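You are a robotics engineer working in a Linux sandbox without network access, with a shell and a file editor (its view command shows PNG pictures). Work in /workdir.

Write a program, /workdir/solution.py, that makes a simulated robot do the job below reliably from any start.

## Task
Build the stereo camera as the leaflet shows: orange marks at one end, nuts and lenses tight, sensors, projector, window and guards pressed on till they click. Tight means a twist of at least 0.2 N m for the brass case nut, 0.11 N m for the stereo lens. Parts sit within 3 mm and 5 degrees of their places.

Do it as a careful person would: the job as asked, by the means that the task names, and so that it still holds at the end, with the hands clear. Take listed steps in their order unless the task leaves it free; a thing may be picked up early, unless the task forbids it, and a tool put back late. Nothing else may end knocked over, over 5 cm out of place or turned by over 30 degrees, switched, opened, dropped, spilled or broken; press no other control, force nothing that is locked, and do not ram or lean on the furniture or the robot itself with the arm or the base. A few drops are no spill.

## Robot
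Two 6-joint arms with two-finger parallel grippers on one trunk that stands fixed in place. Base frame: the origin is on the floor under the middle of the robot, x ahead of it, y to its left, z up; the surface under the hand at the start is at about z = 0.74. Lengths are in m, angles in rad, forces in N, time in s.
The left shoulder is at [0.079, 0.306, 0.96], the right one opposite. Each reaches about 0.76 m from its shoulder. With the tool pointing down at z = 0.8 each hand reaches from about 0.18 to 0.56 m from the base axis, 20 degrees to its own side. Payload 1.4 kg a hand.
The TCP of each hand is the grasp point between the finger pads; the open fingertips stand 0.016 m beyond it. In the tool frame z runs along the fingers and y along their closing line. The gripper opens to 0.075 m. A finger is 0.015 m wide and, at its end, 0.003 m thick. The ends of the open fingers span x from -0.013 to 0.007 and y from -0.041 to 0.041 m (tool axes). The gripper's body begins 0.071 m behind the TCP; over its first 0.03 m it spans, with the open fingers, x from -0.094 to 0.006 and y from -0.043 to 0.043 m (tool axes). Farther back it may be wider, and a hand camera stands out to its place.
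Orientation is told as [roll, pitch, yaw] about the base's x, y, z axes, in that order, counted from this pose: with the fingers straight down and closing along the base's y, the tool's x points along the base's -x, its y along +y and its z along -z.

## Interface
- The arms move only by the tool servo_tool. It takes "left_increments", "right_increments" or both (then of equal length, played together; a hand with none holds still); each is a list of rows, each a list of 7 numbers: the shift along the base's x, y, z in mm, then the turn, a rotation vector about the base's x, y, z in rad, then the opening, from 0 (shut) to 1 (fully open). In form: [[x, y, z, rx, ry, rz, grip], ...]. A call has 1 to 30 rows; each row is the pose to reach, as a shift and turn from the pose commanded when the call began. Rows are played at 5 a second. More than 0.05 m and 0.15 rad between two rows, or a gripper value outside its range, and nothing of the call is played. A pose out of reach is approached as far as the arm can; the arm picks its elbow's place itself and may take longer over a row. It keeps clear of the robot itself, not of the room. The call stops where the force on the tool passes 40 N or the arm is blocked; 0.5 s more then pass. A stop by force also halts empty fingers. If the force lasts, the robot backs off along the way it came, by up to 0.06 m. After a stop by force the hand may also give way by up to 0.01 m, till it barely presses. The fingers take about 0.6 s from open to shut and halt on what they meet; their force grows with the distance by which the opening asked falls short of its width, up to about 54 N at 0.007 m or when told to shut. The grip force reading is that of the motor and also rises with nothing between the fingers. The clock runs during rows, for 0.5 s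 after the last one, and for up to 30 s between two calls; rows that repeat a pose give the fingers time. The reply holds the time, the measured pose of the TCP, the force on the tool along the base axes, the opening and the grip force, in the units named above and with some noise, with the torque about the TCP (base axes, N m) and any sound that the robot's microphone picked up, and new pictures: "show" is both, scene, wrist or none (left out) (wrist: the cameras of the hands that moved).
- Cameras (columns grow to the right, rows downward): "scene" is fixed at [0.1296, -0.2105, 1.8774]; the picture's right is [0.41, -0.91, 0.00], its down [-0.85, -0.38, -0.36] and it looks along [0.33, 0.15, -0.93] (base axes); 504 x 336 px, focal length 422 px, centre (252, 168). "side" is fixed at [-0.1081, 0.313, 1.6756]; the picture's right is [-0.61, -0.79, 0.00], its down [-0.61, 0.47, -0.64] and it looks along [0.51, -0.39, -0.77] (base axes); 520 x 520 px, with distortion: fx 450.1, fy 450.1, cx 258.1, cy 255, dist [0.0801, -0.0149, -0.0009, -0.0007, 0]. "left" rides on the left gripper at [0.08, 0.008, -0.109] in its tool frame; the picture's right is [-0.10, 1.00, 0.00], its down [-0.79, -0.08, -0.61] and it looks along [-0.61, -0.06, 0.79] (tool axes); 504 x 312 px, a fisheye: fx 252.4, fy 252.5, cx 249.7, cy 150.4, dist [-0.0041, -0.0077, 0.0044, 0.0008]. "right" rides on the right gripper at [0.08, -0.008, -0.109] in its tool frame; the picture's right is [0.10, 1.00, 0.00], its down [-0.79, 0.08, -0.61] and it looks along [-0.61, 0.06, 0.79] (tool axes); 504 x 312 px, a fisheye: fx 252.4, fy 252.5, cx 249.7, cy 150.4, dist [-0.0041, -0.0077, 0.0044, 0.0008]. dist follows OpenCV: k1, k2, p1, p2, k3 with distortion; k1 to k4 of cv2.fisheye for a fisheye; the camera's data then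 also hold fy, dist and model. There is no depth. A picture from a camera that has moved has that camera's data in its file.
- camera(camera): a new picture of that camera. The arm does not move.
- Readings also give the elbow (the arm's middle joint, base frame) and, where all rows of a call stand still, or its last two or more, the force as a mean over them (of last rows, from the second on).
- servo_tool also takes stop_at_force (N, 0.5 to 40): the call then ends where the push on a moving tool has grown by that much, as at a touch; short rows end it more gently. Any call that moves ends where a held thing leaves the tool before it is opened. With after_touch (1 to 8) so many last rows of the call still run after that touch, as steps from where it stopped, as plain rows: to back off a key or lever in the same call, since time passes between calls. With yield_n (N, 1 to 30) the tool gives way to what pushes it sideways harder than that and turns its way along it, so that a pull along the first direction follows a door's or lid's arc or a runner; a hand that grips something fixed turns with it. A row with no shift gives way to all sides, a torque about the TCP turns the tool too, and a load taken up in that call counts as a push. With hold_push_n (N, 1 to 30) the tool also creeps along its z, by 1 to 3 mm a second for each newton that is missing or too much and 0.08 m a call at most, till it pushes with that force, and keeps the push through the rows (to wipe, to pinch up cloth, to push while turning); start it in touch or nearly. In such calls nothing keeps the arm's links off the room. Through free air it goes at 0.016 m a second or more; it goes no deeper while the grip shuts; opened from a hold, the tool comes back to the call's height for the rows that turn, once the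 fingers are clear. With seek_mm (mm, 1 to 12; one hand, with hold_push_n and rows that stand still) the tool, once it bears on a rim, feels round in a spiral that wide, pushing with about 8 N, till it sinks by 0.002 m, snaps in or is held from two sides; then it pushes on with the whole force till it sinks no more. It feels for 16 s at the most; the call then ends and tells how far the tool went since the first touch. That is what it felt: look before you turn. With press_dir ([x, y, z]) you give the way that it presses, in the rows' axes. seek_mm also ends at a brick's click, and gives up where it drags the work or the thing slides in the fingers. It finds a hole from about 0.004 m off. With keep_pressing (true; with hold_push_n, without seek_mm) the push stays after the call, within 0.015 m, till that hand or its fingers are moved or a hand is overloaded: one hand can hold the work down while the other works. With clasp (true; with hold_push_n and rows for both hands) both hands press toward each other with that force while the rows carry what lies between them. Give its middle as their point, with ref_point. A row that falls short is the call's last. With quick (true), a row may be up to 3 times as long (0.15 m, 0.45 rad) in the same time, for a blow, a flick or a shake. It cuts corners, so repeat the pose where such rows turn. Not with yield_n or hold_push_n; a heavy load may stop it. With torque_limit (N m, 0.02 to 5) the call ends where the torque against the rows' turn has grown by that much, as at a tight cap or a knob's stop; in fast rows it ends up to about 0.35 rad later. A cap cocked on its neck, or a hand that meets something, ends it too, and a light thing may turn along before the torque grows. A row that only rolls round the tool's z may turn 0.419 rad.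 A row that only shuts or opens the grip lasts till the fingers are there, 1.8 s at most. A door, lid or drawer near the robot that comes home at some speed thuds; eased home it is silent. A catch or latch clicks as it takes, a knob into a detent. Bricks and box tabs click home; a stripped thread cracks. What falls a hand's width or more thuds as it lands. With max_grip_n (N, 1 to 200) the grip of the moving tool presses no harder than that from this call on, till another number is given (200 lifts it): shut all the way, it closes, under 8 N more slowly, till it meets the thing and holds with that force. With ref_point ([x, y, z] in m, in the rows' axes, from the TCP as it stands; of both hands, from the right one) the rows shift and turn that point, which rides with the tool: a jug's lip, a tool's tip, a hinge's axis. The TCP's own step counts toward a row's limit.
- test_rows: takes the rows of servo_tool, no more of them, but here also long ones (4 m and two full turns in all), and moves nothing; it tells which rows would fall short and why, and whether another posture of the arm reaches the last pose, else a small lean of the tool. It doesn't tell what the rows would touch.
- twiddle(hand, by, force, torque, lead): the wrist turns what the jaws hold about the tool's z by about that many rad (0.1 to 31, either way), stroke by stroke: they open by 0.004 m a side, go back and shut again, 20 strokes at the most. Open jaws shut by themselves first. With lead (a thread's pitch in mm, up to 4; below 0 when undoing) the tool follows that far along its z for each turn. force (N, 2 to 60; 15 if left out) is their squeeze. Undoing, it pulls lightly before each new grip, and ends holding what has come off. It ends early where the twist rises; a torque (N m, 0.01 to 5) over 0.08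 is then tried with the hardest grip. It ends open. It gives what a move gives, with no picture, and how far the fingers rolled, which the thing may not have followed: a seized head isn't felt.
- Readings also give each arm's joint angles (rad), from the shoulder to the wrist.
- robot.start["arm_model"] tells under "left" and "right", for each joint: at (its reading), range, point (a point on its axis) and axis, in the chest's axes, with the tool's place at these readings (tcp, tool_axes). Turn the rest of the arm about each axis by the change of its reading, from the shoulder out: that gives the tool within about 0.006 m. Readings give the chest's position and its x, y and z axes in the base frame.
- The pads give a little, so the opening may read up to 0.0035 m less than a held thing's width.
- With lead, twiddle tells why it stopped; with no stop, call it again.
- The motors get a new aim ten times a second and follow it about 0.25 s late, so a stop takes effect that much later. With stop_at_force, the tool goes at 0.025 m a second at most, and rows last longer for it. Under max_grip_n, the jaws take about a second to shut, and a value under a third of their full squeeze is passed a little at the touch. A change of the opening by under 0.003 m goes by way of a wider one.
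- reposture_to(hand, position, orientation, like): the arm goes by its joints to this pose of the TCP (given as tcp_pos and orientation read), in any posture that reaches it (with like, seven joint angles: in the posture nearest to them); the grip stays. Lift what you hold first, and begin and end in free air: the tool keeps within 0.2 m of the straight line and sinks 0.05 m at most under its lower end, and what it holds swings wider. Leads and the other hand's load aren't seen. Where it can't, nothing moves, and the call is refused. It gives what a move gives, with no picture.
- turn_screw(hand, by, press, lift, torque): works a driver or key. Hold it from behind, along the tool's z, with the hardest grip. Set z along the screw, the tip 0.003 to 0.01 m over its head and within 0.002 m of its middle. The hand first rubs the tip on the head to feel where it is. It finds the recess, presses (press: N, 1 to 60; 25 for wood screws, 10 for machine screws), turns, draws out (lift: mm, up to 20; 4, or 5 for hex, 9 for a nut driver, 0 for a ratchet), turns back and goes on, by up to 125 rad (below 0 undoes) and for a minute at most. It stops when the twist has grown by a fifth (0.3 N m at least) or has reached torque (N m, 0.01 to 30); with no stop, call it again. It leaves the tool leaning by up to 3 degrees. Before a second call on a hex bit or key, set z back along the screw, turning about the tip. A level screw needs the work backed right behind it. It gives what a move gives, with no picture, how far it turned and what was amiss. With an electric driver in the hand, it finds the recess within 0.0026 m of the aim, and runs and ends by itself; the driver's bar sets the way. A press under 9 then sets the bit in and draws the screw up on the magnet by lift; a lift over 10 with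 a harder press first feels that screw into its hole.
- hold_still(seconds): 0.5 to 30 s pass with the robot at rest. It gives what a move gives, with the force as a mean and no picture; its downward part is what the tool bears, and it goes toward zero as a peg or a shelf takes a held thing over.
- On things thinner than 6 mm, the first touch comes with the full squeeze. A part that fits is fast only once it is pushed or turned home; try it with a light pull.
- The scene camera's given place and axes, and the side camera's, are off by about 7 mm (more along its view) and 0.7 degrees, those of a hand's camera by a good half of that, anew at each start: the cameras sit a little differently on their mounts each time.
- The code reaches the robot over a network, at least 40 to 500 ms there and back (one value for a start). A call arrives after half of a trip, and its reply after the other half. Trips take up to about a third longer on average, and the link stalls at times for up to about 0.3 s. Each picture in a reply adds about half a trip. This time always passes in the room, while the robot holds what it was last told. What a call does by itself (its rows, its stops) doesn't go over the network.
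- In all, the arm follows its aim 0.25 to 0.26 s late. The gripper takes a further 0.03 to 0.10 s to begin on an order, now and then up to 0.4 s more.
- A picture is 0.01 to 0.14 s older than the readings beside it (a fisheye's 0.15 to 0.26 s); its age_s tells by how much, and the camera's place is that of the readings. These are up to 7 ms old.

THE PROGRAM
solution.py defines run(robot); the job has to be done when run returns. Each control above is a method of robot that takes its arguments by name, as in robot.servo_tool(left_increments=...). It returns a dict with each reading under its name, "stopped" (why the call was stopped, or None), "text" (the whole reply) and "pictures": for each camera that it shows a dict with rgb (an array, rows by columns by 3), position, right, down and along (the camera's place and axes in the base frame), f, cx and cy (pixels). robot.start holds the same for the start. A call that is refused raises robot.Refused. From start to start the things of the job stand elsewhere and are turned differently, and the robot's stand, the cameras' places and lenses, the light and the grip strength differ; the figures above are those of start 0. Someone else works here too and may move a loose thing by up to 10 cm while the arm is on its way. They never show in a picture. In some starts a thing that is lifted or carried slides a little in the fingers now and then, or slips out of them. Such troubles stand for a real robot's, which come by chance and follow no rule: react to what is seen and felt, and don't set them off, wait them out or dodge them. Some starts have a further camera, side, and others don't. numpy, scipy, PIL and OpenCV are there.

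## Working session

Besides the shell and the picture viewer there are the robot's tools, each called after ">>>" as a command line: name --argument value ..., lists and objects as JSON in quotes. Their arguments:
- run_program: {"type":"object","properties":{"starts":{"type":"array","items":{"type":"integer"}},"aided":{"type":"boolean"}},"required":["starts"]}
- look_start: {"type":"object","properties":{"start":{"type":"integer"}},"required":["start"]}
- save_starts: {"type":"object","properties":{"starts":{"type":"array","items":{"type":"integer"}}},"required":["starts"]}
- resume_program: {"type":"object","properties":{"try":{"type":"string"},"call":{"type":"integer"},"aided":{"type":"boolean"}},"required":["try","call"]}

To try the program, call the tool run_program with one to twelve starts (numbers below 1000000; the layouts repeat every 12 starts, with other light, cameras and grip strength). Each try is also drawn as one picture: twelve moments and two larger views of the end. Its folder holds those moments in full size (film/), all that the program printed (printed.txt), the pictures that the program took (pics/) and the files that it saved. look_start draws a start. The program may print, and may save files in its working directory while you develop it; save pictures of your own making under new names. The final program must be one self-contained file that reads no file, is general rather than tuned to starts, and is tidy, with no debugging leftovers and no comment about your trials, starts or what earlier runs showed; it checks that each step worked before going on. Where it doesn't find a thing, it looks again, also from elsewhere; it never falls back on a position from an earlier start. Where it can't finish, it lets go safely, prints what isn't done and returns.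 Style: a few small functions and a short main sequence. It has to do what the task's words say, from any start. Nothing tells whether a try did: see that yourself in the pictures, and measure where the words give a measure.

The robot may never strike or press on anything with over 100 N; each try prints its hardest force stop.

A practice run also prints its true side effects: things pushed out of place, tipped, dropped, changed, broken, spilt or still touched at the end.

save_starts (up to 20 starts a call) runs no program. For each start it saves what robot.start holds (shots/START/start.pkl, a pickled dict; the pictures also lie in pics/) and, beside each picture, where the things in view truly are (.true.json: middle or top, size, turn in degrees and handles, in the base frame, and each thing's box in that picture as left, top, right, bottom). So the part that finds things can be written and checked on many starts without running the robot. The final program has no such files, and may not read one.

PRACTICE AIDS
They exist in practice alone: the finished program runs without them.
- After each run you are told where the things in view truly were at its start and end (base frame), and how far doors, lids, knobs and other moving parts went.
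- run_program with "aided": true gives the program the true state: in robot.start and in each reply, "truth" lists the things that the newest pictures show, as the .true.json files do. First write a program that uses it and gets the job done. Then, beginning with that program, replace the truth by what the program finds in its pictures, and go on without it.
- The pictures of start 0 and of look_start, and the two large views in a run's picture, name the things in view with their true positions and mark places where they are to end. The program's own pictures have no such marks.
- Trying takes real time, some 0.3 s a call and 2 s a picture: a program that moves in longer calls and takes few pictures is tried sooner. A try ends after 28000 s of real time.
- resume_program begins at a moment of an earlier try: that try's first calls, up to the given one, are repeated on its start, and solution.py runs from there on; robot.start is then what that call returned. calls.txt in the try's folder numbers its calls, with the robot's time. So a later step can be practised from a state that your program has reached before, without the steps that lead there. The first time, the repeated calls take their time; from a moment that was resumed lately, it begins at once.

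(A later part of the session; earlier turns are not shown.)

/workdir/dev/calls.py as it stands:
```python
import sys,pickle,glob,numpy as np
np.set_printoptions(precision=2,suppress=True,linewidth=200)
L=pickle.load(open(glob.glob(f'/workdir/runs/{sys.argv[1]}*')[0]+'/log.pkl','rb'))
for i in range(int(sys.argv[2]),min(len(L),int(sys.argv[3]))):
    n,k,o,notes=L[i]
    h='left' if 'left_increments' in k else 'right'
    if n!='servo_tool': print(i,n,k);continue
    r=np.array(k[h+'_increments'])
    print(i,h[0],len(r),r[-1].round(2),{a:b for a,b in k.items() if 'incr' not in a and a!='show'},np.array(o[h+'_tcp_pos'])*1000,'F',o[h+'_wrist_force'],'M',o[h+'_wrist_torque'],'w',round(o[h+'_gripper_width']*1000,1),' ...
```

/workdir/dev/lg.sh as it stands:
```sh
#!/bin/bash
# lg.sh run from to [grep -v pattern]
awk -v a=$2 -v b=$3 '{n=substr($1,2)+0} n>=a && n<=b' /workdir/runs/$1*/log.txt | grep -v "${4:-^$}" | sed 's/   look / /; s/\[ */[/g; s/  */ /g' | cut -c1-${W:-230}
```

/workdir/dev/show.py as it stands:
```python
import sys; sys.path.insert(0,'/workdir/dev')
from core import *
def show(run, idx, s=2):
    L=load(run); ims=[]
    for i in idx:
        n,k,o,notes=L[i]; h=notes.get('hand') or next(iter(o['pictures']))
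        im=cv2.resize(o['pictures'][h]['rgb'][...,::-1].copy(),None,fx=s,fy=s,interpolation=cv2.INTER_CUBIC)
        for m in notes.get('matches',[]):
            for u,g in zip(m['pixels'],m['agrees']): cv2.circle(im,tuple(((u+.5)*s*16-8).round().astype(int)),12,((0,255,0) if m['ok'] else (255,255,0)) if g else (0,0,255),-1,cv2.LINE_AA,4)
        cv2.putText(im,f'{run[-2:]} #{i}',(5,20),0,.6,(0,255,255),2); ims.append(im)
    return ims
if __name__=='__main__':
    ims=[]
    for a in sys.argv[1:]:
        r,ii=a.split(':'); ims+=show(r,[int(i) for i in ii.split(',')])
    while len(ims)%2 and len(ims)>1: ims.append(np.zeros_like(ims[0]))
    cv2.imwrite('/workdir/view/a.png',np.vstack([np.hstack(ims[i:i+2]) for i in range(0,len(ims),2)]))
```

```bash
cd /workdir; grep -n "pop\|thud" runs/021_start*/log.txt | cut -c1-260; echo; W=210 dev/lg.sh 021_start72 215 330
```

```text
runs/021_start72/log.txt:258:#313 675s    !! None heard: pop
runs/021_start72/log.txt:337:#378 1048s    !! None heard: thud
runs/021_start73/log.txt:332:#630 1384s    !! None heard: pop
runs/021_start77/log.txt:331:#596 1535s    !! None heard: pop
runs/021_start83/log.txt:122:#153 380s    !! None heard: pop

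#215 489s try_entry r(0.471 -0.120 0.786 y118 t23) lag[3.3 -0.5 0.9] F[-0.4 0.5 0.4] Mz-0.03 w27.9 projector B[-1.8 -2.1 27.4 y47.5 t0.2]T[-1 -2 27 y-106 t1] pla78/120 boa76/32 pro*84/85 win86/81 sen80/87 spa57
#223 500s try_entry r(0.475 -0.123 0.783 y118 t22) lag[-6.6 -5.3 -17.2] F[-3.8 -1.1 5.1] Mz0.04 w27.9 projector B[1.8 1.4 24.4 y47.7 t0.7]T[3 1 24 y-105 t1] pla76/135 boa75/24 pro*84/70 win86/83 sen74/86 spa72/
#224 502s try_entry r(0.473 -0.123 0.783 y110 t22) lag[-5.1 -4.8 -14.4] F[0.6 0.4 5. ] Mz0.03 w27.9 projector B[1.3 0.6 24.5 y40.1 t0.7]T[2 1 24 y-113 t1] pla82/119 boa94/29 pro*81/66 win76/72 sen100/24 sen67/8
#225 504s try_entry r(0.472 -0.123 0.783 y102 t23) lag[-5.8 -4.7 -14.1] F[0.5 -0.9 5.3] Mz0.07 w27.9 projector B[0.5 0.3 24.2 y31.7 t0.8]T[2 0 24 y-121 t1] pla95/109 boa69/25 pro*83/67 win72/68 sen!89/17 sen64/
#226 506s try_entry r(0.471 -0.124 0.783 y94 t22) lag[-6.6 -4.5 -14.3] F[2.2 -0.1 4.6] Mz0.09 w27.9 projector B[1.1 1.1 24.3 y23.8 t0.5]T[2 1 24 y-129 t1] pla85/139 boa80/78 pro*87/68 win71/66 sen100/51 sen56/6
#227 508s try_entry r(0.471 -0.124 0.783 y86 t22) lag[-8.4 -4.2 -14.3] F[1.9 -0.4 4.8] Mz0.04 w27.9 projector B[1.6 1.8 24.3 y15.6 t0.7]T[3 2 24 y-137 t1] pla86/136 boa79/72 pro*73/55 win71/66 sen98/49 sen66/84
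#228 510s try_entry r(0.470 -0.125 0.783 y78 t22) lag[-10.3 -2.7 -14.8] F[2.7 -0.4 4.8] Mz0.05 w27.9 projector B[2.4 2.2 24.6 y7.6 t0.6]T[3 2 24 y-145 t1] pla89/116 boa60/59 pro*84/62 win76/69 sen97/30 sen78/93
#229 512s try_entry r(0.469 -0.125 0.783 y70 t22) lag[-11.6 -1.1 -15.1] F[0.3 -1.4 4.6] Mz0.06 w27.9 projector B[2.9 2.0 24.6 y-0.6 t0.8]T[4 2 24 y-154 t0] pla90/123 boa76/22 pro*91/68 win89/80 sen71/75 spa81/7
#230 514s try_entry r(0.468 -0.124 0.783 y62 t21) lag[-13.3 -0.9 -15.1] F[2.1 -0.5 4.9] Mz0.06 w27.9 projector B[2.1 2.3 24.4 y-8.5 t1.3]T[3 2 24 y-162 t0] pla94/135 boa58/18 pro*88/68 win86/77 sen75/92 spa87/7
#231 516s try_entry r(0.467 -0.122 0.783 y54 t22) lag[-15.2 -1. -15.3] F[1.5 0.2 5.5] Mz0.06 w27.9 projector B[1.1 2.9 24.4 y-16.7 t1.2]T[2 2 24 y-170 t1] pla98/155 boa75/38 pro*68/55 win84/71 sen80/88 spa85/22
#232 518s try_entry r(0.466 -0.121 0.783 y46 t22) lag[-16.4 -1. -15.6] F[1.8 -0.3 5. ] Mz0.09 w27.9 projector B[0.5 2.7 24.6 y-24.6 t1.3]T[1 2 24 y-178 t1] pla86/185 boa84/57 pro*60/49 win82/68 sen100/27 sen89/
#233 520s try_entry r(0.465 -0.119 0.783 y38 t22) lag[-17.1 -1.1 -15.4] F[2.5 0.3 5.1] Mz0.03 w27.9 projector B[0.0 2.5 24.6 y-32.6 t1.0]T[1 2 24 y175 t1] pla85/255 boa87/85 pro*89/85 win81/64 sen100/40 sen91/1
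#234 522s try_entry r(0.464 -0.118 0.783 y29 t22) lag[-17.9 -1.6 -15.5] F[1.3 0.3 5.4] Mz-0.01 w27.9 projector B[0.2 1.8 24.7 y-40.8 t1.4]T[1 1 24 y166 t1] pla91/315 she!52/45 boa86/122 gua!74/17 pro*92/89 win8
#235 524s try_entry r(0.462 -0.118 0.783 y22 t23) lag[-17.1 -1.2 -16.1] F[1.8 -1.4 5.3] Mz0.03 w27.9 projector B[0.6 0.6 24.9 y-48.8 t1.5]T[1 0 24 y158 t2] pla96/367 boa87/103 gua100/37 pro*100/95 win82/37 sen9
#235 524s entry False [0. 1.2] 6
#237 527s try_entry r(0.461 -0.117 0.788 y22 t23) lag[-0.5 -0.1 -1.7] F[0.7 0.9 0.3] Mz0.01 w27.9 projector B[-0.7 -0.4 30.0 y-48.7 t0.2]T[0 -1 29 y159 t1] pla96/368 boa80/98 gua70/35 pro*93/93 win74/26 sen96/9
#245 538s try_entry r(0.459 -0.118 0.783 y22 t22) lag[-18.1 -8.7 -19. ] F[-0.9 0.3 5. ] Mz-0.02 w27.9 projector B[0.4 -2.8 24.5 y-48.6 t0.2]T[1 -4 24 y159 t1] pla93/371 boa84/108 gua88/36 pro*100/104 win81/46 s
#246 540s try_entry r(0.458 -0.119 0.783 y29 t22) lag[-11.4 -7.9 -15.4] F[-0.1 -1. 4.7] Mz-0.09 w27.9 projector B[0.1 -4.3 24.6 y-40.9 t0.7]T[1 -5 24 y166 t1] pla90/326 she!48/41 boa83/119 gua71/20 pro*95/98 wi
#247 542s try_entry r(0.457 -0.120 0.783 y37 t22) lag[-8.2 -8.2 -15.5] F[-3.3 -0.5 4.4] Mz-0.09 w27.9 projector B[0.0 -5.9 24.7 y-32.8 t1.2]T[1 -6 24 y174 t1] pla86/257 boa84/83 pro*92/93 win83/70 sen100/28 sen
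#248 544s try_entry r(0.458 -0.121 0.783 y45 t21) lag[-4.8 -8.1 -15.7] F[-3.8 0.9 5.6] Mz-0.09 w27.9 projector B[0.2 -6.7 24.9 y-24.9 t1.7]T[1 -7 24 y-178 t1] pla85/196 boa82/50 pro*73/72 win84/69 sen90/104
#249 546s try_entry r(0.458 -0.122 0.783 y53 t21) lag[-1.1 -7.3 -15.5] F[-3.9 -0.4 5.4] Mz-0.11 w27.9 projector B[1.0 -6.9 24.9 y-16.8 t2.5]T[2 -7 24 y-170 t2] pla93/176 boa66/29 pro*73/67 win86/74 sen83/92
#250 548s try_entry r(0.463 -0.124 0.783 y62 t21) lag[-1.2 -6.1 -15. ] F[-3.4 -0.1 5.8] Mz-0.01 w27.9 projector B[1.9 -3.0 24.6 y-8.7 t2.5]T[3 -3 24 y-162 t2] pla91/131 boa!35/11 pro*93/76 win89/80 sen74/91 spa
#251 550s try_entry r(0.467 -0.125 0.783 y70 t21) lag[-2.3 -4.7 -14.9] F[-1.8 -0.3 4.6] Mz-0.01 w27.9 projector B[2.6 0.0 24.5 y-0.6 t2.4]T[4 0 24 y-154 t2] pla87/124 boa!42/14 pro*89/68 win89/81 sen73/78 spa72
#252 552s try_entry r(0.471 -0.125 0.783 y77 t21) lag[-4. -3.3 -14.7] F[-0.4 -0.5 3.8] Mz-0.02 w27.9 projector B[2.9 2.4 24.4 y6.9 t1.7]T[4 2 24 y-146 t1] pla97/128 boa61/62 pro*82/60 win78/71 sen97/32 sen71/83
#253 554s try_entry r(0.473 -0.125 0.783 y85 t22) lag[-6.9 -1.9 -14.2] F[-3.5 -0.1 3.1] Mz-0.02 w27.9 projector B[2.3 4.0 24.2 y14.9 t0.9]T[4 4 24 y-138 t0] pla91/153 boa76/70 pro*80/59 win77/71 sen95/38 sen63/
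#254 556s try_entry r(0.474 -0.123 0.783 y93 t22) lag[-8.5 -2.3 -13.9] F[-3.1 -0.9 5. ] Mz-0.04 w27.9 projector B[0.7 3.7 24.2 y23.0 t0.7]T[2 4 24 y-130 t0] pla90/139 boa72/65 pro*74/61 win71/65 sen97/65 sen59/
#255 558s try_entry r(0.474 -0.122 0.783 y101 t22) lag[-9.6 -2.7 -13.9] F[-2.3 0. 4.1] Mz-0.04 w27.9 projector B[-0.6 2.7 24.1 y30.9 t0.3]T[1 3 24 y-122 t1] pla94/133 boa73/30 pro*90/75 win73/68 sen95/21 sen57/
#256 559s try_entry r(0.474 -0.121 0.783 y109 t22) lag[-10.2 -2.2 -14. ] F[3.7 1.5 3.1] Mz-0.10 w27.9 projector B[-1.1 1.6 24.6 y39.0 t0.3]T[0 2 24 y-114 t1] pla86/124 boa81/25 pro*81/69 win79/74 sen92/22 sen64
#257 561s try_entry r(0.473 -0.120 0.783 y117 t22) lag[-7.6 -5.1 -14.5] F[-2.5 -0.2 4.3] Mz-0.02 w27.9 projector B[-1.6 0.1 24.8 y47.2 t0.8]T[0 0 24 y-106 t1] pla82/134 boa82/28 pro*85/79 win82/77 sen77/87 spa5
#257 561s entry False [0. -1.2] 6
#257 561s <#257 the projector doesn't go onto its seat>
#257 561s SET DOWN [0.544, -0.114] -150
#259 571s scan_long r(0.536 -0.118 0.819 y10 t23) lag[0.7 1.6 -1.2] F[-2.2 -1.4 0.4] Mz0.03 w27.9 projector B[2.5 74.5 60.3 y-60.1 t0.1]T[3 74 60 y147 t1] pla94/235 she82/133 boa71/73 pro*100/102 sen82/79
#260 574s set_down r(0.539 -0.116 0.779 y10 t23) lag[-1.8 0.1 -4.2] F[-0.5 -0.7 0.3] Mz0.04 w27.9 projector B[0.5 78.0 20.7 y-60.2 t0.1]T[1 77 20 y147 t1] pla89/252 she78/87 boa86/125 pro*99/102 sen90/83 sen87/
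#264 580s set_down r(0.530 -0.120 0.803 y10 t21) lag[-0.2 0.8 5.2] F[0.3 0.4 -1.5] Mz-0.03 w44.5 projector B[4.0 67.8 0.2 y-60.3 t0.0]T[4 68 0 y147 t0] pla95/304 she82/126 boa79/99 pro86/134 sen91/86 sen69/20
#264 580s PICK projector B[4.0 67.8 0.2 y-60.3 t0.0]T[4 68 0 y147 t0] right merit 0.73 grip x0
#265 583s scan_long r(0.532 -0.116 0.823 y1 t15) lag[0.8 -1.1 -1.7] F[-3.2 -1.2 -0.2] Mz0.02 w44.5 projector B[4.0 67.7 0.2 y-60.3 t0.0]T[4 68 0 y147 t0] pla93/280 she94/222 boa90/129 gua94/98 pro95/141 sen87/7
#266 586s straddle r(0.532 -0.117 0.794 y1 t15) lag[0.2 -0.8 -5.4] F[0.8 0.7 0.4] Mz0.01 w44.5 projector B[4.0 67.7 0.2 y-60.3 t0.0]T[4 68 0 y147 t0] pla87/323 boa75/113 gua!57/16 pro93/143 sen92/90 sen75/49
#271 592s straddle r(0.533 -0.120 0.762 y-0 t15) lag[-0.1 0.2 -1.7] F[-3.3 -2.1 0.9] Mz0.01 w44.5 projector B[4.0 67.8 0.2 y-60.4 t0.0]T[4 68 0 y147 t0] pla86/266 she90/156 boa68/98 pro78/122 sen92/99 sen77/88
#274 597s pick_up r(0.528 -0.122 0.796 y-0 t14) lag[3.3 1.6 4.4] F[1.2 -0.1 -1.4] Mz-0.01 w27.6 projector B[7.6 64.3 36.2 y-60.5 t1.7]T[8 64 36 y147 t1] pla85/320 boa77/122 gua88/60 pro*90/93 sen91/89 sen74/50
#274 597s picked r(0.528 -0.122 0.796 y-0 t14) lag[3.3 1.6 4.4] F[1.2 -0.1 -1.4] Mz-0.01 w27.6 projector B[7.6 64.3 36.2 y-60.5 t1.7]T[8 64 36 y147 t1]
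#275 603s hover_over r(0.468 -0.122 0.833 y60 t15) lag[-0.4 1.4 3.8] F[3.1 0.8 -0.5] Mz-0.02 w27.6 projector B[2.8 1.1 73.5 y-0.5 t0.8]T[4 1 73 y-153 t0] pla96/158 boa68/67 pro*91/93 win63/41 sen73/19 sen79/61
#277 607s try_entry r(0.464 -0.115 0.790 y12 t16) lag[-0.2 -0.5 -1.9] F[-1. -1.3 -0.8] Mz0.02 w27.6 projector B[-0.5 0.6 30.0 y-48.6 t0.3]T[0 0 30 y159 t1] pla95/432 boa64/61 gua83/89 pro*95/98 sen95/105 sen99/
#279 610s try_entry r(0.463 -0.116 0.784 y12 t16) lag[-7. -4.1 -9. ] F[-2. -0.9 3.1] Mz-0.01 w27.6 projector B[-0.2 -0.6 24.4 y-48.7 t0.2]T[0 -1 24 y159 t1] pla94/423 boa65/62 gua91/86 pro*96/96 win!53/10 sen94
#280 612s try_entry r(0.463 -0.117 0.784 y19 t16) lag[-5.5 -1.9 -7.6] F[-7.8 -2.9 2.1] Mz-0.09 w27.6 projector B[0.4 -1.1 24.3 y-41.1 t0.6]T[1 -2 24 y166 t0] pla96/423 boa75/65 gua74/48 pro*93/95 win65/22 sen90
#281 614s try_entry r(0.463 -0.118 0.784 y27 t16) lag[-4.3 -2.5 -7.6] F[1.1 1.8 3.6] Mz-0.04 w27.6 projector B[1.2 -1.3 24.4 y-33.1 t0.7]T[2 -2 24 y174 t0] pla91/354 she!49/45 boa86/98 gua82/31 pro*94/95 win!44
#282 616s try_entry r(0.463 -0.119 0.784 y35 t15) lag[-2.7 -1.8 -7.2] F[-2.6 -0.3 2.3] Mz-0.06 w27.6 projector B[1.4 -2.0 24.4 y-25.3 t0.8]T[2 -3 24 y-178 t1] pla89/301 she64/29 boa85/80 pro*86/88 win83/62 sen1
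#283 619s try_entry r(0.465 -0.120 0.784 y43 t15) lag[-3.1 -1. -7.4] F[-3.8 0.6 2.8] Mz-0.05 w27.6 projector B[1.7 -0.8 24.2 y-17.1 t1.0]T[3 -1 24 y-170 t0] pla86/205 boa78/61 pro*91/88 win86/69 sen100/26 sen92
#284 621s try_entry r(0.467 -0.121 0.784 y51 t15) lag[-3.6 -0.9 -7.7] F[-2.5 -0.2 1.7] Mz-0.06 w27.6 projector B[1.8 0.8 24.4 y-9.3 t1.0]T[3 0 25 y-162 t0] pla96/165 boa57/30 pro*84/76 win91/72 sen87/102
#285 622s try_entry r(0.468 -0.120 0.784 y59 t16) lag[-4.9 -0.7 -7. ] F[-1.6 0.3 1.3] Mz-0.08 w27.6 projector B[0.2 1.7 24.1 y-1.2 t0.5]T[1 1 25 y-154 t0] pla96/146 boa!41/12 pro*88/72 win86/68 sen82/83 spa98/5
#286 624s try_entry r(0.469 -0.119 0.784 y67 t16) lag[-5.6 -1.4 -7.1] F[-0.1 0.4 2.8] Mz-0.06 w27.6 projector B[-0.5 1.6 24.1 y6.7 t0.5]T[1 1 25 y-146 t0] pla94/137 boa!41/13 pro*88/76 win85/66 sen73/67 spa87/7
#287 626s try_entry r(0.468 -0.119 0.784 y75 t16) lag[-5.6 -1.9 -7.2] F[-1.7 0.4 2.9] Mz-0.04 w27.6 projector B[-0.9 0.4 24.2 y14.8 t0.3]T[0 0 25 y-138 t0] pla92/117 boa59/66 pro*97/83 win79/66 sen97/35 sen67/6
#288 628s try_entry r(0.469 -0.119 0.784 y83 t16) lag[-5. -2.9 -7. ] F[-5.7 -1.1 2.1] Mz0.05 w27.6 projector B[-1.1 -0.3 24.0 y23.2 t0.3]T[0 0 24 y-130 t0] pla91/144 boa71/77 pro*92/80 win84/72 sen94/45 sen78/6
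#289 630s try_entry r(0.469 -0.120 0.784 y91 t16) lag[-3.7 -2.7 -7.2] F[-2.6 0.2 1.5] Mz-0.06 w27.6 projector B[-0.4 -1.3 24.2 y31.2 t0.3]T[1 -1 25 y-122 t0] pla93/141 boa80/89 pro*92/76 win83/72 sen93/52 sen67
#290 632s try_entry r(0.470 -0.121 0.784 y100 t15) lag[-3.8 -2.5 -7. ] F[0.9 1.5 1.8] Mz-0.08 w27.6 projector B[0.5 -0.7 24.1 y39.2 t0.6]T[2 -1 25 y-114 t0] pla95/145 boa85/103 pro*89/71 win77/68 sen95/36 sen75
#291 634s try_entry r(0.472 -0.121 0.784 y108 t16) lag[-3.2 -1.8 -6.8] F[-2.6 0. 2. ] Mz0.00 w27.6 projector B[1.1 0.4 23.9 y47.3 t0.3]T[2 1 25 y-106 t0] pla94/142 boa73/32 pro*86/72 win82/73 sen100/22 sen70/69
#291 634s entry False [0. 0.] 3
#293 637s try_entry r(0.471 -0.122 0.785 y108 t16) lag[1.4 0.7 2.7] F[1.7 0.5 -1.6] Mz0.01 w27.6 projector B[1.4 -1.1 25.3 y47.3 t0.5]T[3 -1 26 y-106 t0] pla91/135 boa67/28 pro*86/72 win76/68 sen90/18 sen65/66 
#297 643s try_entry r(0.472 -0.120 0.783 y108 t16) lag[-8.4 -3.9 -13.6] F[-1.3 -1. 4.2] Mz-0.04 w27.6 projector B[-0.2 0.5 23.8 y47.5 t0.0]T[1 1 24 y-105 t0] pla90/136 boa76/31 pro*81/66 win79/70 sen95/21 sen69
#298 645s try_entry r(0.471 -0.120 0.783 y100 t16) lag[-7.1 -3.1 -11.1] F[2.6 0.7 4. ] Mz0.06 w27.6 projector B[-0.6 0.1 23.7 y40.1 t0.3]T[1 0 24 y-113 t1] pla99/133 boa79/98 pro*90/70 win72/64 sen95/36 sen73/7
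#299 647s try_entry r(0.471 -0.121 0.784 y92 t16) lag[-7.9 -4.2 -11.3] F[2.6 -0.1 4.6] Mz0.03 w27.6 projector B[-0.0 1.0 23.9 y31.9 t0.2]T[2 1 24 y-121 t0] pla90/139 boa78/81 pro*88/70 win77/68 sen89/48 sen75/7
#300 649s try_entry r(0.470 -0.122 0.784 y84 t16) lag[-9.3 -3.4 -11.8] F[3.2 1.8 3.9] Mz0.07 w27.6 projector B[1.0 1.3 24.1 y23.8 t0.3]T[3 1 24 y-129 t0] pla94/151 boa79/83 pro*97/75 win83/71 sen77/41 sen75/80 
#301 651s try_entry r(0.469 -0.122 0.784 y76 t16) lag[-10.1 -3.3 -11.2] F[2. 0.3 4.5] Mz0.02 w27.6 projector B[1.7 1.3 23.9 y15.4 t0.1]T[3 1 24 y-137 t0] pla95/126 boa66/77 pro*95/75 win87/75 sen100/38 sen75/71
#302 653s try_entry r(0.467 -0.122 0.784 y68 t16) lag[-10. -1.8 -11.6] F[3.1 0.7 5.1] Mz0.05 w27.6 projector B[1.6 0.1 24.0 y7.6 t0.6]T[3 -1 24 y-145 t1] pla93/139 boa63/19 pro*89/74 win90/75 sen68/64 spa83/75
#303 655s try_entry r(0.466 -0.121 0.784 y60 t16) lag[-9.9 -1.4 -11.3] F[2.3 0.2 3.9] Mz0.05 w27.6 projector B[1.3 -0.9 24.0 y-0.3 t0.1]T[3 -2 24 y-153 t0] pla96/138 boa!36/12 pro*91/82 win91/71 sen81/85 spa90/
#304 657s try_entry r(0.464 -0.120 0.784 y52 t16) lag[-8.5 -1.3 -11.9] F[1.4 -0.3 3.6] Mz0.05 w27.6 projector B[0.7 -1.9 24.1 y-8.6 t0.3]T[2 -3 24 y-162 t0] pla95/168 boa!52/26 pro*88/84 win86/69 sen83/97
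#305 659s try_entry r(0.463 -0.118 0.784 y44 t15) lag[-8.1 -2. -11.6] F[0.7 -0.1 3.8] Mz0.05 w27.6 projector B[-0.4 -1.8 23.9 y-16.5 t0.6]T[1 -3 24 y-169 t0] pla88/206 boa76/55 pro*90/93 win89/72 sen100/24 sen9
#306 661s try_entry r(0.463 -0.117 0.784 y36 t15) lag[-7.5 -3.2 -11.5] F[0.7 -0.5 3.2] Mz0.03 w27.6 projector B[-1.3 -1.2 24.1 y-24.3 t0.4]T[0 -2 24 y-177 t0] pla89/288 she81/30 boa78/68 pro*86/86 win82/59 sen1
#307 663s try_entry r(0.465 -0.117 0.782 y29 t16) lag[-9.4 -2.5 -9.9] F[-2. -1.5 3. ] Mz0.22 w27.6 projector B[0.0 0.9 22.2 y-31.4 t0.4]T[1 0 22 y176 t0] pla91/343 she!45/38 boa87/94 gua73/22 pro*90/92 win74/37
#307 663s entry True [0. 0.] 5
#308 665s push_home r(0.465 -0.117 0.781 y29 t16) lag[-13.2 -6. -16.4] F[2.4 0.7 3.1] Mz0.12 w27.6 projector B[0.0 1.0 21.5 y-31.0 t0.4]T[1 0 22 y176 t0] pla90/339 she!45/37 boa86/89 gua74/20 pro*87/89 win76/41
#309 667s push_home r(0.465 -0.117 0.780 y30 t16) lag[-20.7 -9.9 -23.6] F[0.1 0.1 5.8] Mz0.12 w27.6 projector B[-0.1 0.9 20.5 y-30.7 t0.4]T[1 0 20 y176 t0] pla89/334 she!42/35 boa85/88 gua76/19 pro*88/89 win75/
#310 669s push_home r(0.465 -0.117 0.780 y30 t16) lag[-31.3 -15.5 -33.1] F[1.2 1.4 9.3] Mz0.11 w27.6 projector B[0.1 1.2 19.6 y-30.6 t0.6]T[1 0 20 y177 t0] pla92/344 she!41/34 boa86/90 gua72/18 pro*83/85 win!42
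#311 672s !! None heard: snap
#311 672s push_home r(0.465 -0.117 0.778 y30 t15) lag[-41.8 -21.2 -41.6] F[-0.7 1.4 15. ] Mz0.13 w27.6 projector B[0.0 1.0 18.3 y-30.6 t1.1]T[1 0 19 y177 t1] pla90/333 she!49/41 boa84/88 gua!71/17 pro*76/59 win
#312 674s home True click
#313 675s !! None heard: pop
#315 678s is_seated r(0.463 -0.116 0.822 y30 t15) lag[1.1 0.2 6.7] F[0.5 -0.2 -3.1] Mz0.03 w30.0 projector B[0.3 -0.1 18.7 y-0.1 t0.2]T[0 -2 61 y179 t1] pla!53/203 boa!31/36 gua93/62 pro!7/9 sen!22/20 sen!14/17
#316 681s view_from r(0.427 -0.155 0.895 y12 t10) lag[2.4 1.1 3.6] F[1.5 1.3 1.2] Mz0.07 w30.5 projector B[0.3 -0.1 18.7 y-0.1 t0.2]T? pla68/345 boa!31/44 win79/38
#317 684s view_from r(0.438 -0.166 0.865 y45 t19) lag[0.6 2. 3.7] F[3.1 1.1 -2.4] Mz-0.04 w30.6 projector B[0.3 -0.1 18.7 y-0.1 t0.2]T? pla61/223 she78/84 boa!0/0 pro!11/13 win95/59 sen!14/14
#317 684s forget projector B[0.3 -0.1 18.7 y-0.1 t0.2]T? is_seated
#317 684s SEATED False projector B[0.3 -0.1 18.7 y-0.1 t0.2]T?
#317 684s <#317 the projector doesn't sit on its seat>
#319 693s scan_long l(0.500 0.204 0.954 y-22 t12) lag[0.1 -1.3 -3.6] F[-3.3 1.2 -1.5] Mz0.03 w75.0 pla94/386 boa!8/19 win92/73 sen!18/9 sen!28/10 spa94/67
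#320 702s scan_long l(0.449 0.140 0.918 y68 t-8) lag[1. -0.5 2.6] F[3.3 -0.7 0.4] Mz0.00 w75.0 pla98/45 nut100/94 spa96/67
#321 710s scan_long l(0.399 0.297 0.949 y-0 t-0) lag[1.2 1.9 1.1] F[2.6 -1.1 1.4] Mz0.04 w75.0 pla94/379 boa!51/46 win88/74 sen!39/16 nut100/88 nut97/89 spa98/82
#322 716s scan_long l(0.400 0.398 0.949 y-69 t-8) lag[0.3 1.8 1.3] F[2. 0.6 0.6] Mz-0.01 w75.0 nut100/90 spa89/65
#324 726s scan_long r(0.500 -0.205 0.947 y22 t11) lag[0.2 3.3 3.1] F[1.3 0. -1. ] Mz0.04 w32.2 pla98/281 she!49/245 boa!20/49 sen!34/30 sen!13/13 nut93/89 spa85/61
#325 737s scan_long r(0.450 -0.142 0.916 y-69 t-8) lag[-0. 1.9 3.7] F[8. 0.5 -0.5] Mz0.05 w32.6 pla71/152 boa!10/19 gua81/74 len95/125 len93/115 win!46/13 sen!16/14 sen!10/11 spa!52/41
#325 737s forget spacer B[33.8 -135.5 0.4 y70.4 t0.0]T[33 -135 0 y-136 t0] scan
#325 737s forget window B[7.8 -72.9 0.2 y93.4 t0.1]T[7 -73 0 y115 t0] scan
#326 746s scan_long r(0.401 -0.298 0.947 y-0 t-0) lag[-0.4 -0.2 2.5] F[2.1 -1.1 -1.5] Mz0.09 w32.9 pla78/394 she98/363 boa!47/64 gua!22/43 gua!29/74 len88/65 len96/26 sen!46/19 sen!22/16 nut93/89 spa86/61
#326 746s admit window B[7.5 -72.9 0.3 y89.7 t0.0]T[7 -73 0 y115 t0] [0.397, -0.122] q0.88 s0.94
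#326 746s admit spacer B[33.6 -135.3 0.4 y89.7 t0.0]T[33 -135 0 y-136 t0] [0.335, -0.149] q0.45 s0.93
#326 746s forget guard B[325.5 -14.3 0.2 y81.5 t0.0]T[324 -14 0 y-178 t0] scan
#327 755s scan_long r(0.399 -0.397 0.947 y69 t-8) lag[0.5 -2.7 3.3] F[4.7 -1.9 -0.4] Mz0.07 w33.1 pla93/181 she56/335 boa!4/2 gua64/61 len!34/30 len99/90 sen!29/17
#329 767s scan_long l(0.250 0.302 0.949 y1 t-8) lag[1.4 -0.7 0.9] F[-2.4 1.6 -1.6] Mz-0.03 w75.0 pla86/275 boa!37/33 sen!41/21 nut61/57 nut100/96
#330 773s scan_long l(0.398 0.297 0.951 y45 t0) lag[1.2 1.5 -0.5] F[-2.2 -0.1 -1.1] Mz0.00 w75.0 pla100/38 nut100/88
```

```bash
cd /workdir; python dev/calls.py 021_start72 309 317; python dev/show.py 021_start72:311,315,316,317
```

```text
309 r 5 [-7.77 -4.36 -8.62 -0.02  0.03 -0.    0.  ] {} [ 468.7 -121.8  779.7] F [0.1, 0.1, 5.8] M [-0.04, 0.05, 0.12] w 27.6 g 54.1  
310 r 6 [-10.82  -5.85 -11.03  -0.02   0.04  -0.     0.  ] {} [ 468.5 -122.1  778.2] F [1.2, 1.4, 9.3] M [-0.15, -0.02, 0.11] w 27.6 g 54.0  
311 r 6 [-11.29  -5.62 -10.52  -0.02   0.04   0.     0.  ] {} [ 467.7 -122.   776.2] F [-0.7, 1.4, 15.0] M [-0.1, -0.03, 0.13] w 27.6 g 53.7 snap 
312 r 6 [38.2  19.36 39.24  0.08 -0.14 -0.    0.  ] {} [ 468.9 -120.7  779.2] F [-4.2, -2.2, 0.8] M [0.01, -0.06, 0.11] w 27.4 g 54.2  
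313 r 2 [ 4.78  3.24  5.46  0.   -0.03  0.01  0.  ] {} [ 469.2 -120.3  779.1] F [-8.6, -3.3, 1.5] M [-0.05, -0.09, -0.04] w 27.4 g 53.8 pop 
314 r 3 [-0.   -0.    0.    0.   -0.   -0.    0.43] {} [ 468.5 -119.4  779.5] F [-1.6, -1.7, 0.4] M [0.06, -0.07, 0.03] w 30.0 g 0.1  
315 r 6 [-0.38  0.69 50.06 -0.    0.   -0.    0.43] {} [ 467.4 -120.1  822.7] F [0.5, -0.2, -3.1] M [0.05, -0.02, 0.03] w 30.0 g 0.0  
316 r 9 [-34.61 -39.05  69.12  -0.01   0.08  -0.31   1.  ] {} [ 431.5 -160.1  894.9] F [1.5, 1.3, 1.2] M [-0.12, 0.07, 0.07] w 30.5 g 0.1  
```

View /workdir/view/a.png

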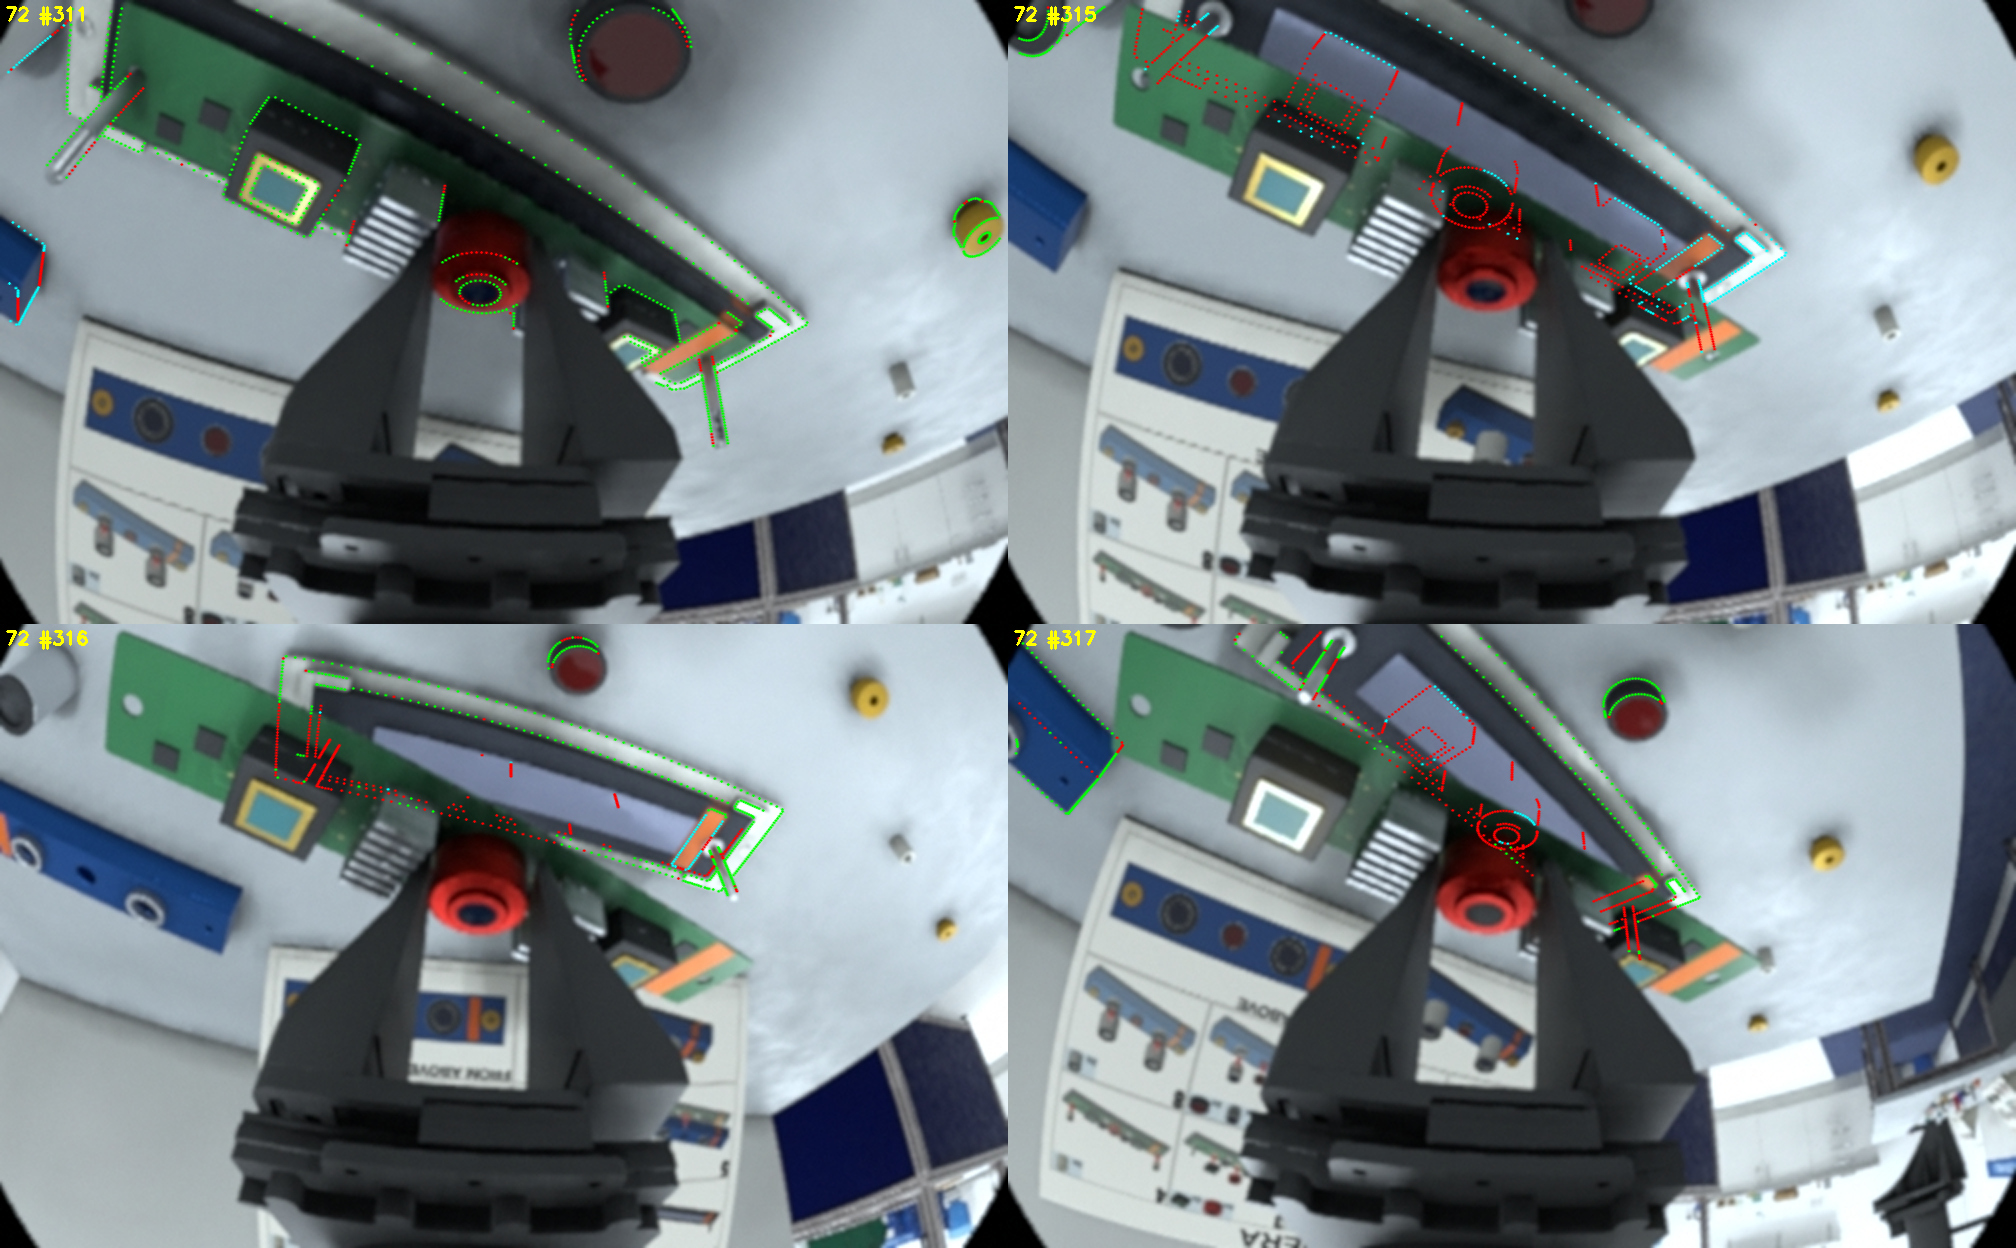

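```bash
cd /workdir; for r in runs/021*; do echo $r; tail -n 3 $r/printed.txt | cut -c1-700; done
```

```text
runs/021_start72
Stopped, as the projector is out of reach. Not fitted: projector, spacer, spacer, shell, nut, nut, lens, lens, window, guard, guard.
found@120s all boa:l > boa:r-+h sen:r+c sen:r+c pro:r------- <#257 the projector doesn't go onto its seat> > pro:r-+c #313!None/pop? <#317 the projector doesn't sit on its seat> <#349 no projector is to be seen> #378!None/thud <#381 no projector is to be seen> <#403 the projector is out of reach> <#404 the projector is out of reach> | 1193s, wall 1629, cpu 241
runs/021_start73
found@92s all boa:l-+h sen:l+c sen:l+c pro:l+c spa:l+h spa:l+h she:r+h nut:l+h T38.2 T0.1 nut:l+h T38.3 T0.1 len:l+h T18.9 T0.0 len:r-----+h T23.0 T0.1 win:l+ #630!None/popc gua:r++c gua:r++c | 1502s, wall 1967, cpu 82
runs/021_start74
found@157s all <#37 the board is no longer where it lay> boa:l+h sen:r+c sen:r+c pro:r+c spa:r+h spa:r+x+h? <#197 the spacer doesn't sit on its seat> spa:r+h she:r-+h nut:l+h T38.2 T0.1 nut:r---+h T38.0 T0.2 len:r+h T18.9 T0.0 len:r+h T18.9 T0.0 win:r+c gua:r++c gua:r++c | 1549s, wall 1979, cpu 102
runs/021_start75
Stopped, as no lens is to be seen. Not fitted: lens, lens, window, guard, guard.
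found@126s all boa:l > boa:l+h sen:l+c sen:r+c pro:l--+c spa:l+h spa:r+h she:r > she:r+h nut:l+h T38.1 T0.2 nut:r+h T38.1 T0.1 len:r------- <#530 the lens doesn't go onto its seat> > len:l------- <#611 the lens doesn't go onto its seat> > <#619 the lens is no longer where it lay> len:r-----+h? <#696 the lens doesn't sit on its seat> <#706 the lens is no longer where it lay> <#715 the lens is no longer where it lay> len:l+h? <#751 the lens doesn't sit on its seat> <#782 no lens is to be seen> <#814 no lens is to be seen> | 2236s, wall 2575, cpu 287
runs/021_start76
Stopped, as the spacer doesn't go onto its seat. Not fitted: spacer, shell, nut, nut, lens, lens, window, guard, guard.
found@88s all boa:l > boa:l+h sen:l+c sen:l+c pro:l-+c spa:l-+h spa:r+x+x <#211 the spacer doesn't go onto its seat> > spa:r+x+x <#254 the spacer doesn't go onto its seat> > spa:l--+x+x <#323 the spacer doesn't go onto its seat> > spa:r+x+x <#366 the spacer doesn't go onto its seat> > spa:r+x+x <#403 the spacer doesn't go onto its seat> > spa:l+x+x <#451 the spacer doesn't go onto its seat> > | 913s, wall 1203, cpu 99
runs/021_start77
found@88s all boa:l > boa:l+h sen:l+c sen:l+c pro:l-+c spa:l+h spa:r+h she:r > she:r+h nut:l+h T38.0 T0.1 nut:l+h T38.3 T0.4 len:r+h T19.6 T0.0 len:r+h T18.8 T0.1 win:l+ #596!None/popc gua:r++c gua:r++c | 1652s, wall 2067, cpu 92
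runs/021_start78
found@92s all <#22 the board is no longer where it lay> boa:l+h sen:l+c sen:l+c pro:l+c spa:l+h spa:l+h she:r+h nut:l+h T38.0 T0.1 nut:r+h T38.1 T0.1 len:r+h T19.3 T0.1 len:r--+h T18.9 T0.1 win:r+c gua:r++c gua:r++c | 1544s, wall 1879, cpu 83
runs/021_start79
Stopped, as the fingers don't get round the lens. Not fitted: lens, window, guard, guard.
found@134s all boa:l+h sen:l+c sen:l+c pro:l+c spa:l+h spa:l+h she:r > she:r+h nut:l+h T38.1 T0.1 nut:l+h <#365 the fingers didn't hold the nut> T22.3 T0.0 len:r+h T18.8 T0.0 len:r+h T20.3 #587!stopped in row 3 (right hand):/None #588!stopped in row 4 (right hand):/None #589!stopped in row 3 (right hand):/None #590!stopped in row 2 (right hand):/None #591!stopped in row 4 (right hand):/None #593!stopped in row 7 (right hand):/None #594!stopped in row 4 (right hand):/None #595!stopped in row 5 (right hand):/None <#595 the fingers don't get round the lens> #596!stopped in row 4 (right hand):/None #599!stopped in row 1 (right hand):/None #600!stopped in row 3 (right hand):/None #601!stopped in 
runs/021_start80
Stopped, as the spacer doesn't go onto its seat. Not fitted: spacer, shell, nut, nut, lens, lens, window, guard, guard.
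found@161s all boa:l > boa:r+h sen:r+c sen:r+c pro:l > pro:r+c spa:l+x----+x <#219 the spacer doesn't go onto its seat> > spa:r--+h spa:r------- <#338 the spacer doesn't go onto its seat> > spa:r----+h? <#401 the spacer doesn't sit on its seat> spa:r----+h? <#466 the spacer doesn't sit on its seat> spa:r----+h? <#521 the spacer doesn't sit on its seat> spa:r----+h? <#570 the spacer doesn't sit on its seat> spa:r--+x-+x <#624 the spacer doesn't go onto its seat> > | 1280s, wall 1638, cpu 126
runs/021_start81
found@153s all boa:l+h sen:r+c sen:r+c pro:l > pro:r---+c spa:r+h spa:l+h she:r > she:r+h nut:l+h T38.1 T0.1 nut:r+h T38.2 T0.1 len:r+h T19.2 T0.0 len:r+h T18.9 T0.0 win:r+c gua:r++c gua:r++c | 1737s, wall 2033, cpu 105
runs/021_start82
found@114s all boa:l > boa:l+h sen:l+c sen:l+c pro:l+c spa:l+h spa:r+h she:r > she:r+h nut:l+h T38.1 T0.1 nut:r+h T38.7 T0.1 len:r+h T18.9 T0.1 <#505 the fingers don't get round the lens> len:r+h T18.6 T0.1 win:r+c gua:r++c gua:r++c | 1512s, wall 1885, cpu 95
runs/021_start83
found@92s all boa:l > boa:l+h sen:l+c sen:r+c pro:l-+c #153!None/pop spa:l+h spa:l+h she:r > she:r+h nut:l+h T38.1 T0.1 nut:l+h T38.1 T0.1 len:r+h T19.1 T0.1 len:r+h T19.0 T0.1 win:r+c gua:r++c gua:r++c | 1662s, wall 2076, cpu 91
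```

```bash
cd /workdir; grep -n "PICK spacer" runs/021_start80/log.txt runs/021_start76/log.txt runs/021_start74/log.txt | cut -c1-140 | head -30
```

```text
runs/021_start80/log.txt:129:#151 409s PICK spacer B[-93.8 -119.4 0.2 y88.9 t0.0]T[-93 -118 0 y-171 t0] left merit 0.87 grip x0
runs/021_start80/log.txt:181:#225 543s PICK spacer B[-200.9 -11.0 0.2 y15.4 t0.0]T[-195 -8 0 y-142 t0] right merit 0.87 grip x0
runs/021_start80/log.txt:208:#268 621s PICK spacer B[-54.1 156.9 0.1 y92.3 t0.0]T[-50 163 0 y-169 t0] right merit 0.83 grip x0
runs/021_start80/log.txt:262:#344 755s PICK spacer B[158.2 -60.5 0.1 y-14.2 t0.0]T[164 -62 0 y136 t0] right merit 0.84 grip x0
runs/021_start80/log.txt:306:#401 860s PICK spacer B[111.8 -0.9 20.8 y-0.0 t5.5]T[116 0 19 y90 t1] right merit 0.84 grip x0
runs/021_start80/log.txt:347:#466 970s PICK spacer B[112.2 -0.8 20.4 y-0.0 t3.8]T[117 0 19 y90 t1] right merit 0.84 grip x0
runs/021_start80/log.txt:389:#521 1071s PICK spacer B[112.7 -0.9 20.7 y0.1 t3.6]T[116 0 19 y96 t1] right merit 0.84 grip x0
runs/021_start80/log.txt:430:#570 1166s PICK spacer B[112.2 -0.8 20.6 y-0.0 t3.7]T[116 0 19 y102 t1] right merit 0.84 grip x0
runs/021_start76/log.txt:130:#149 340s PICK spacer B[-279.1 10.7 0.3 y114.8 t0.0]T[-279 11 0 y99 t0] left merit 0.87 grip x0
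runs/021_start76/log.txt:150:#179 390s PICK spacer B[-42.2 -157.3 0.2 y83.5 t0.0]T[-43 -156 0 y-67 t0] right merit 0.87 grip x0
runs/021_start76/log.txt:175:#217 465s PICK spacer B[122.4 67.6 0.1 y0.9 t0.0]T[121 68 0 y-100 t0] right merit 0.82 grip x0
runs/021_start76/log.txt:202:#260 544s PICK spacer B[104.3 -89.1 0.3 y-29.1 t0.0]T[106 -82 0 y-48 t0] left merit 0.85 grip x0
runs/021_start76/log.txt:239:#329 660s PICK spacer B[96.4 -64.8 0.2 y15.9 t0.0]T[99 -48 0 y-30 t0] right merit 0.83 grip x0
runs/021_start76/log.txt:264:#373 745s PICK spacer B[104.6 -89.5 0.3 y60.9 t0.0]T[110 -66 0 y-3 t0] right merit 0.77 grip x0
runs/021_start76/log.txt:289:#410 818s PICK spacer B[123.1 -84.6 0.3 y-88.8 t0.0]T[129 -59 0 y-2 t0] left merit 0.75 grip x0
runs/021_start74/log.txt:122:#130 342s PICK spacer B[28.5 67.4 0.2 y83.9 t0.0]T[28 68 0 y139 t0] right merit 0.87 grip x0
runs/021_start74/log.txt:137:#156 384s PICK spacer B[-88.2 -101.9 0.3 y77.4 t0.0]T[-88 -101 0 y99 t0] right merit 0.87 grip x0
runs/021_start74/log.txt:160:#197 448s PICK spacer B[114.5 -8.4 14.1 y-0.0 t0.5]T[118 -12 19 y62 t0] right merit 0.38 grip x0
```

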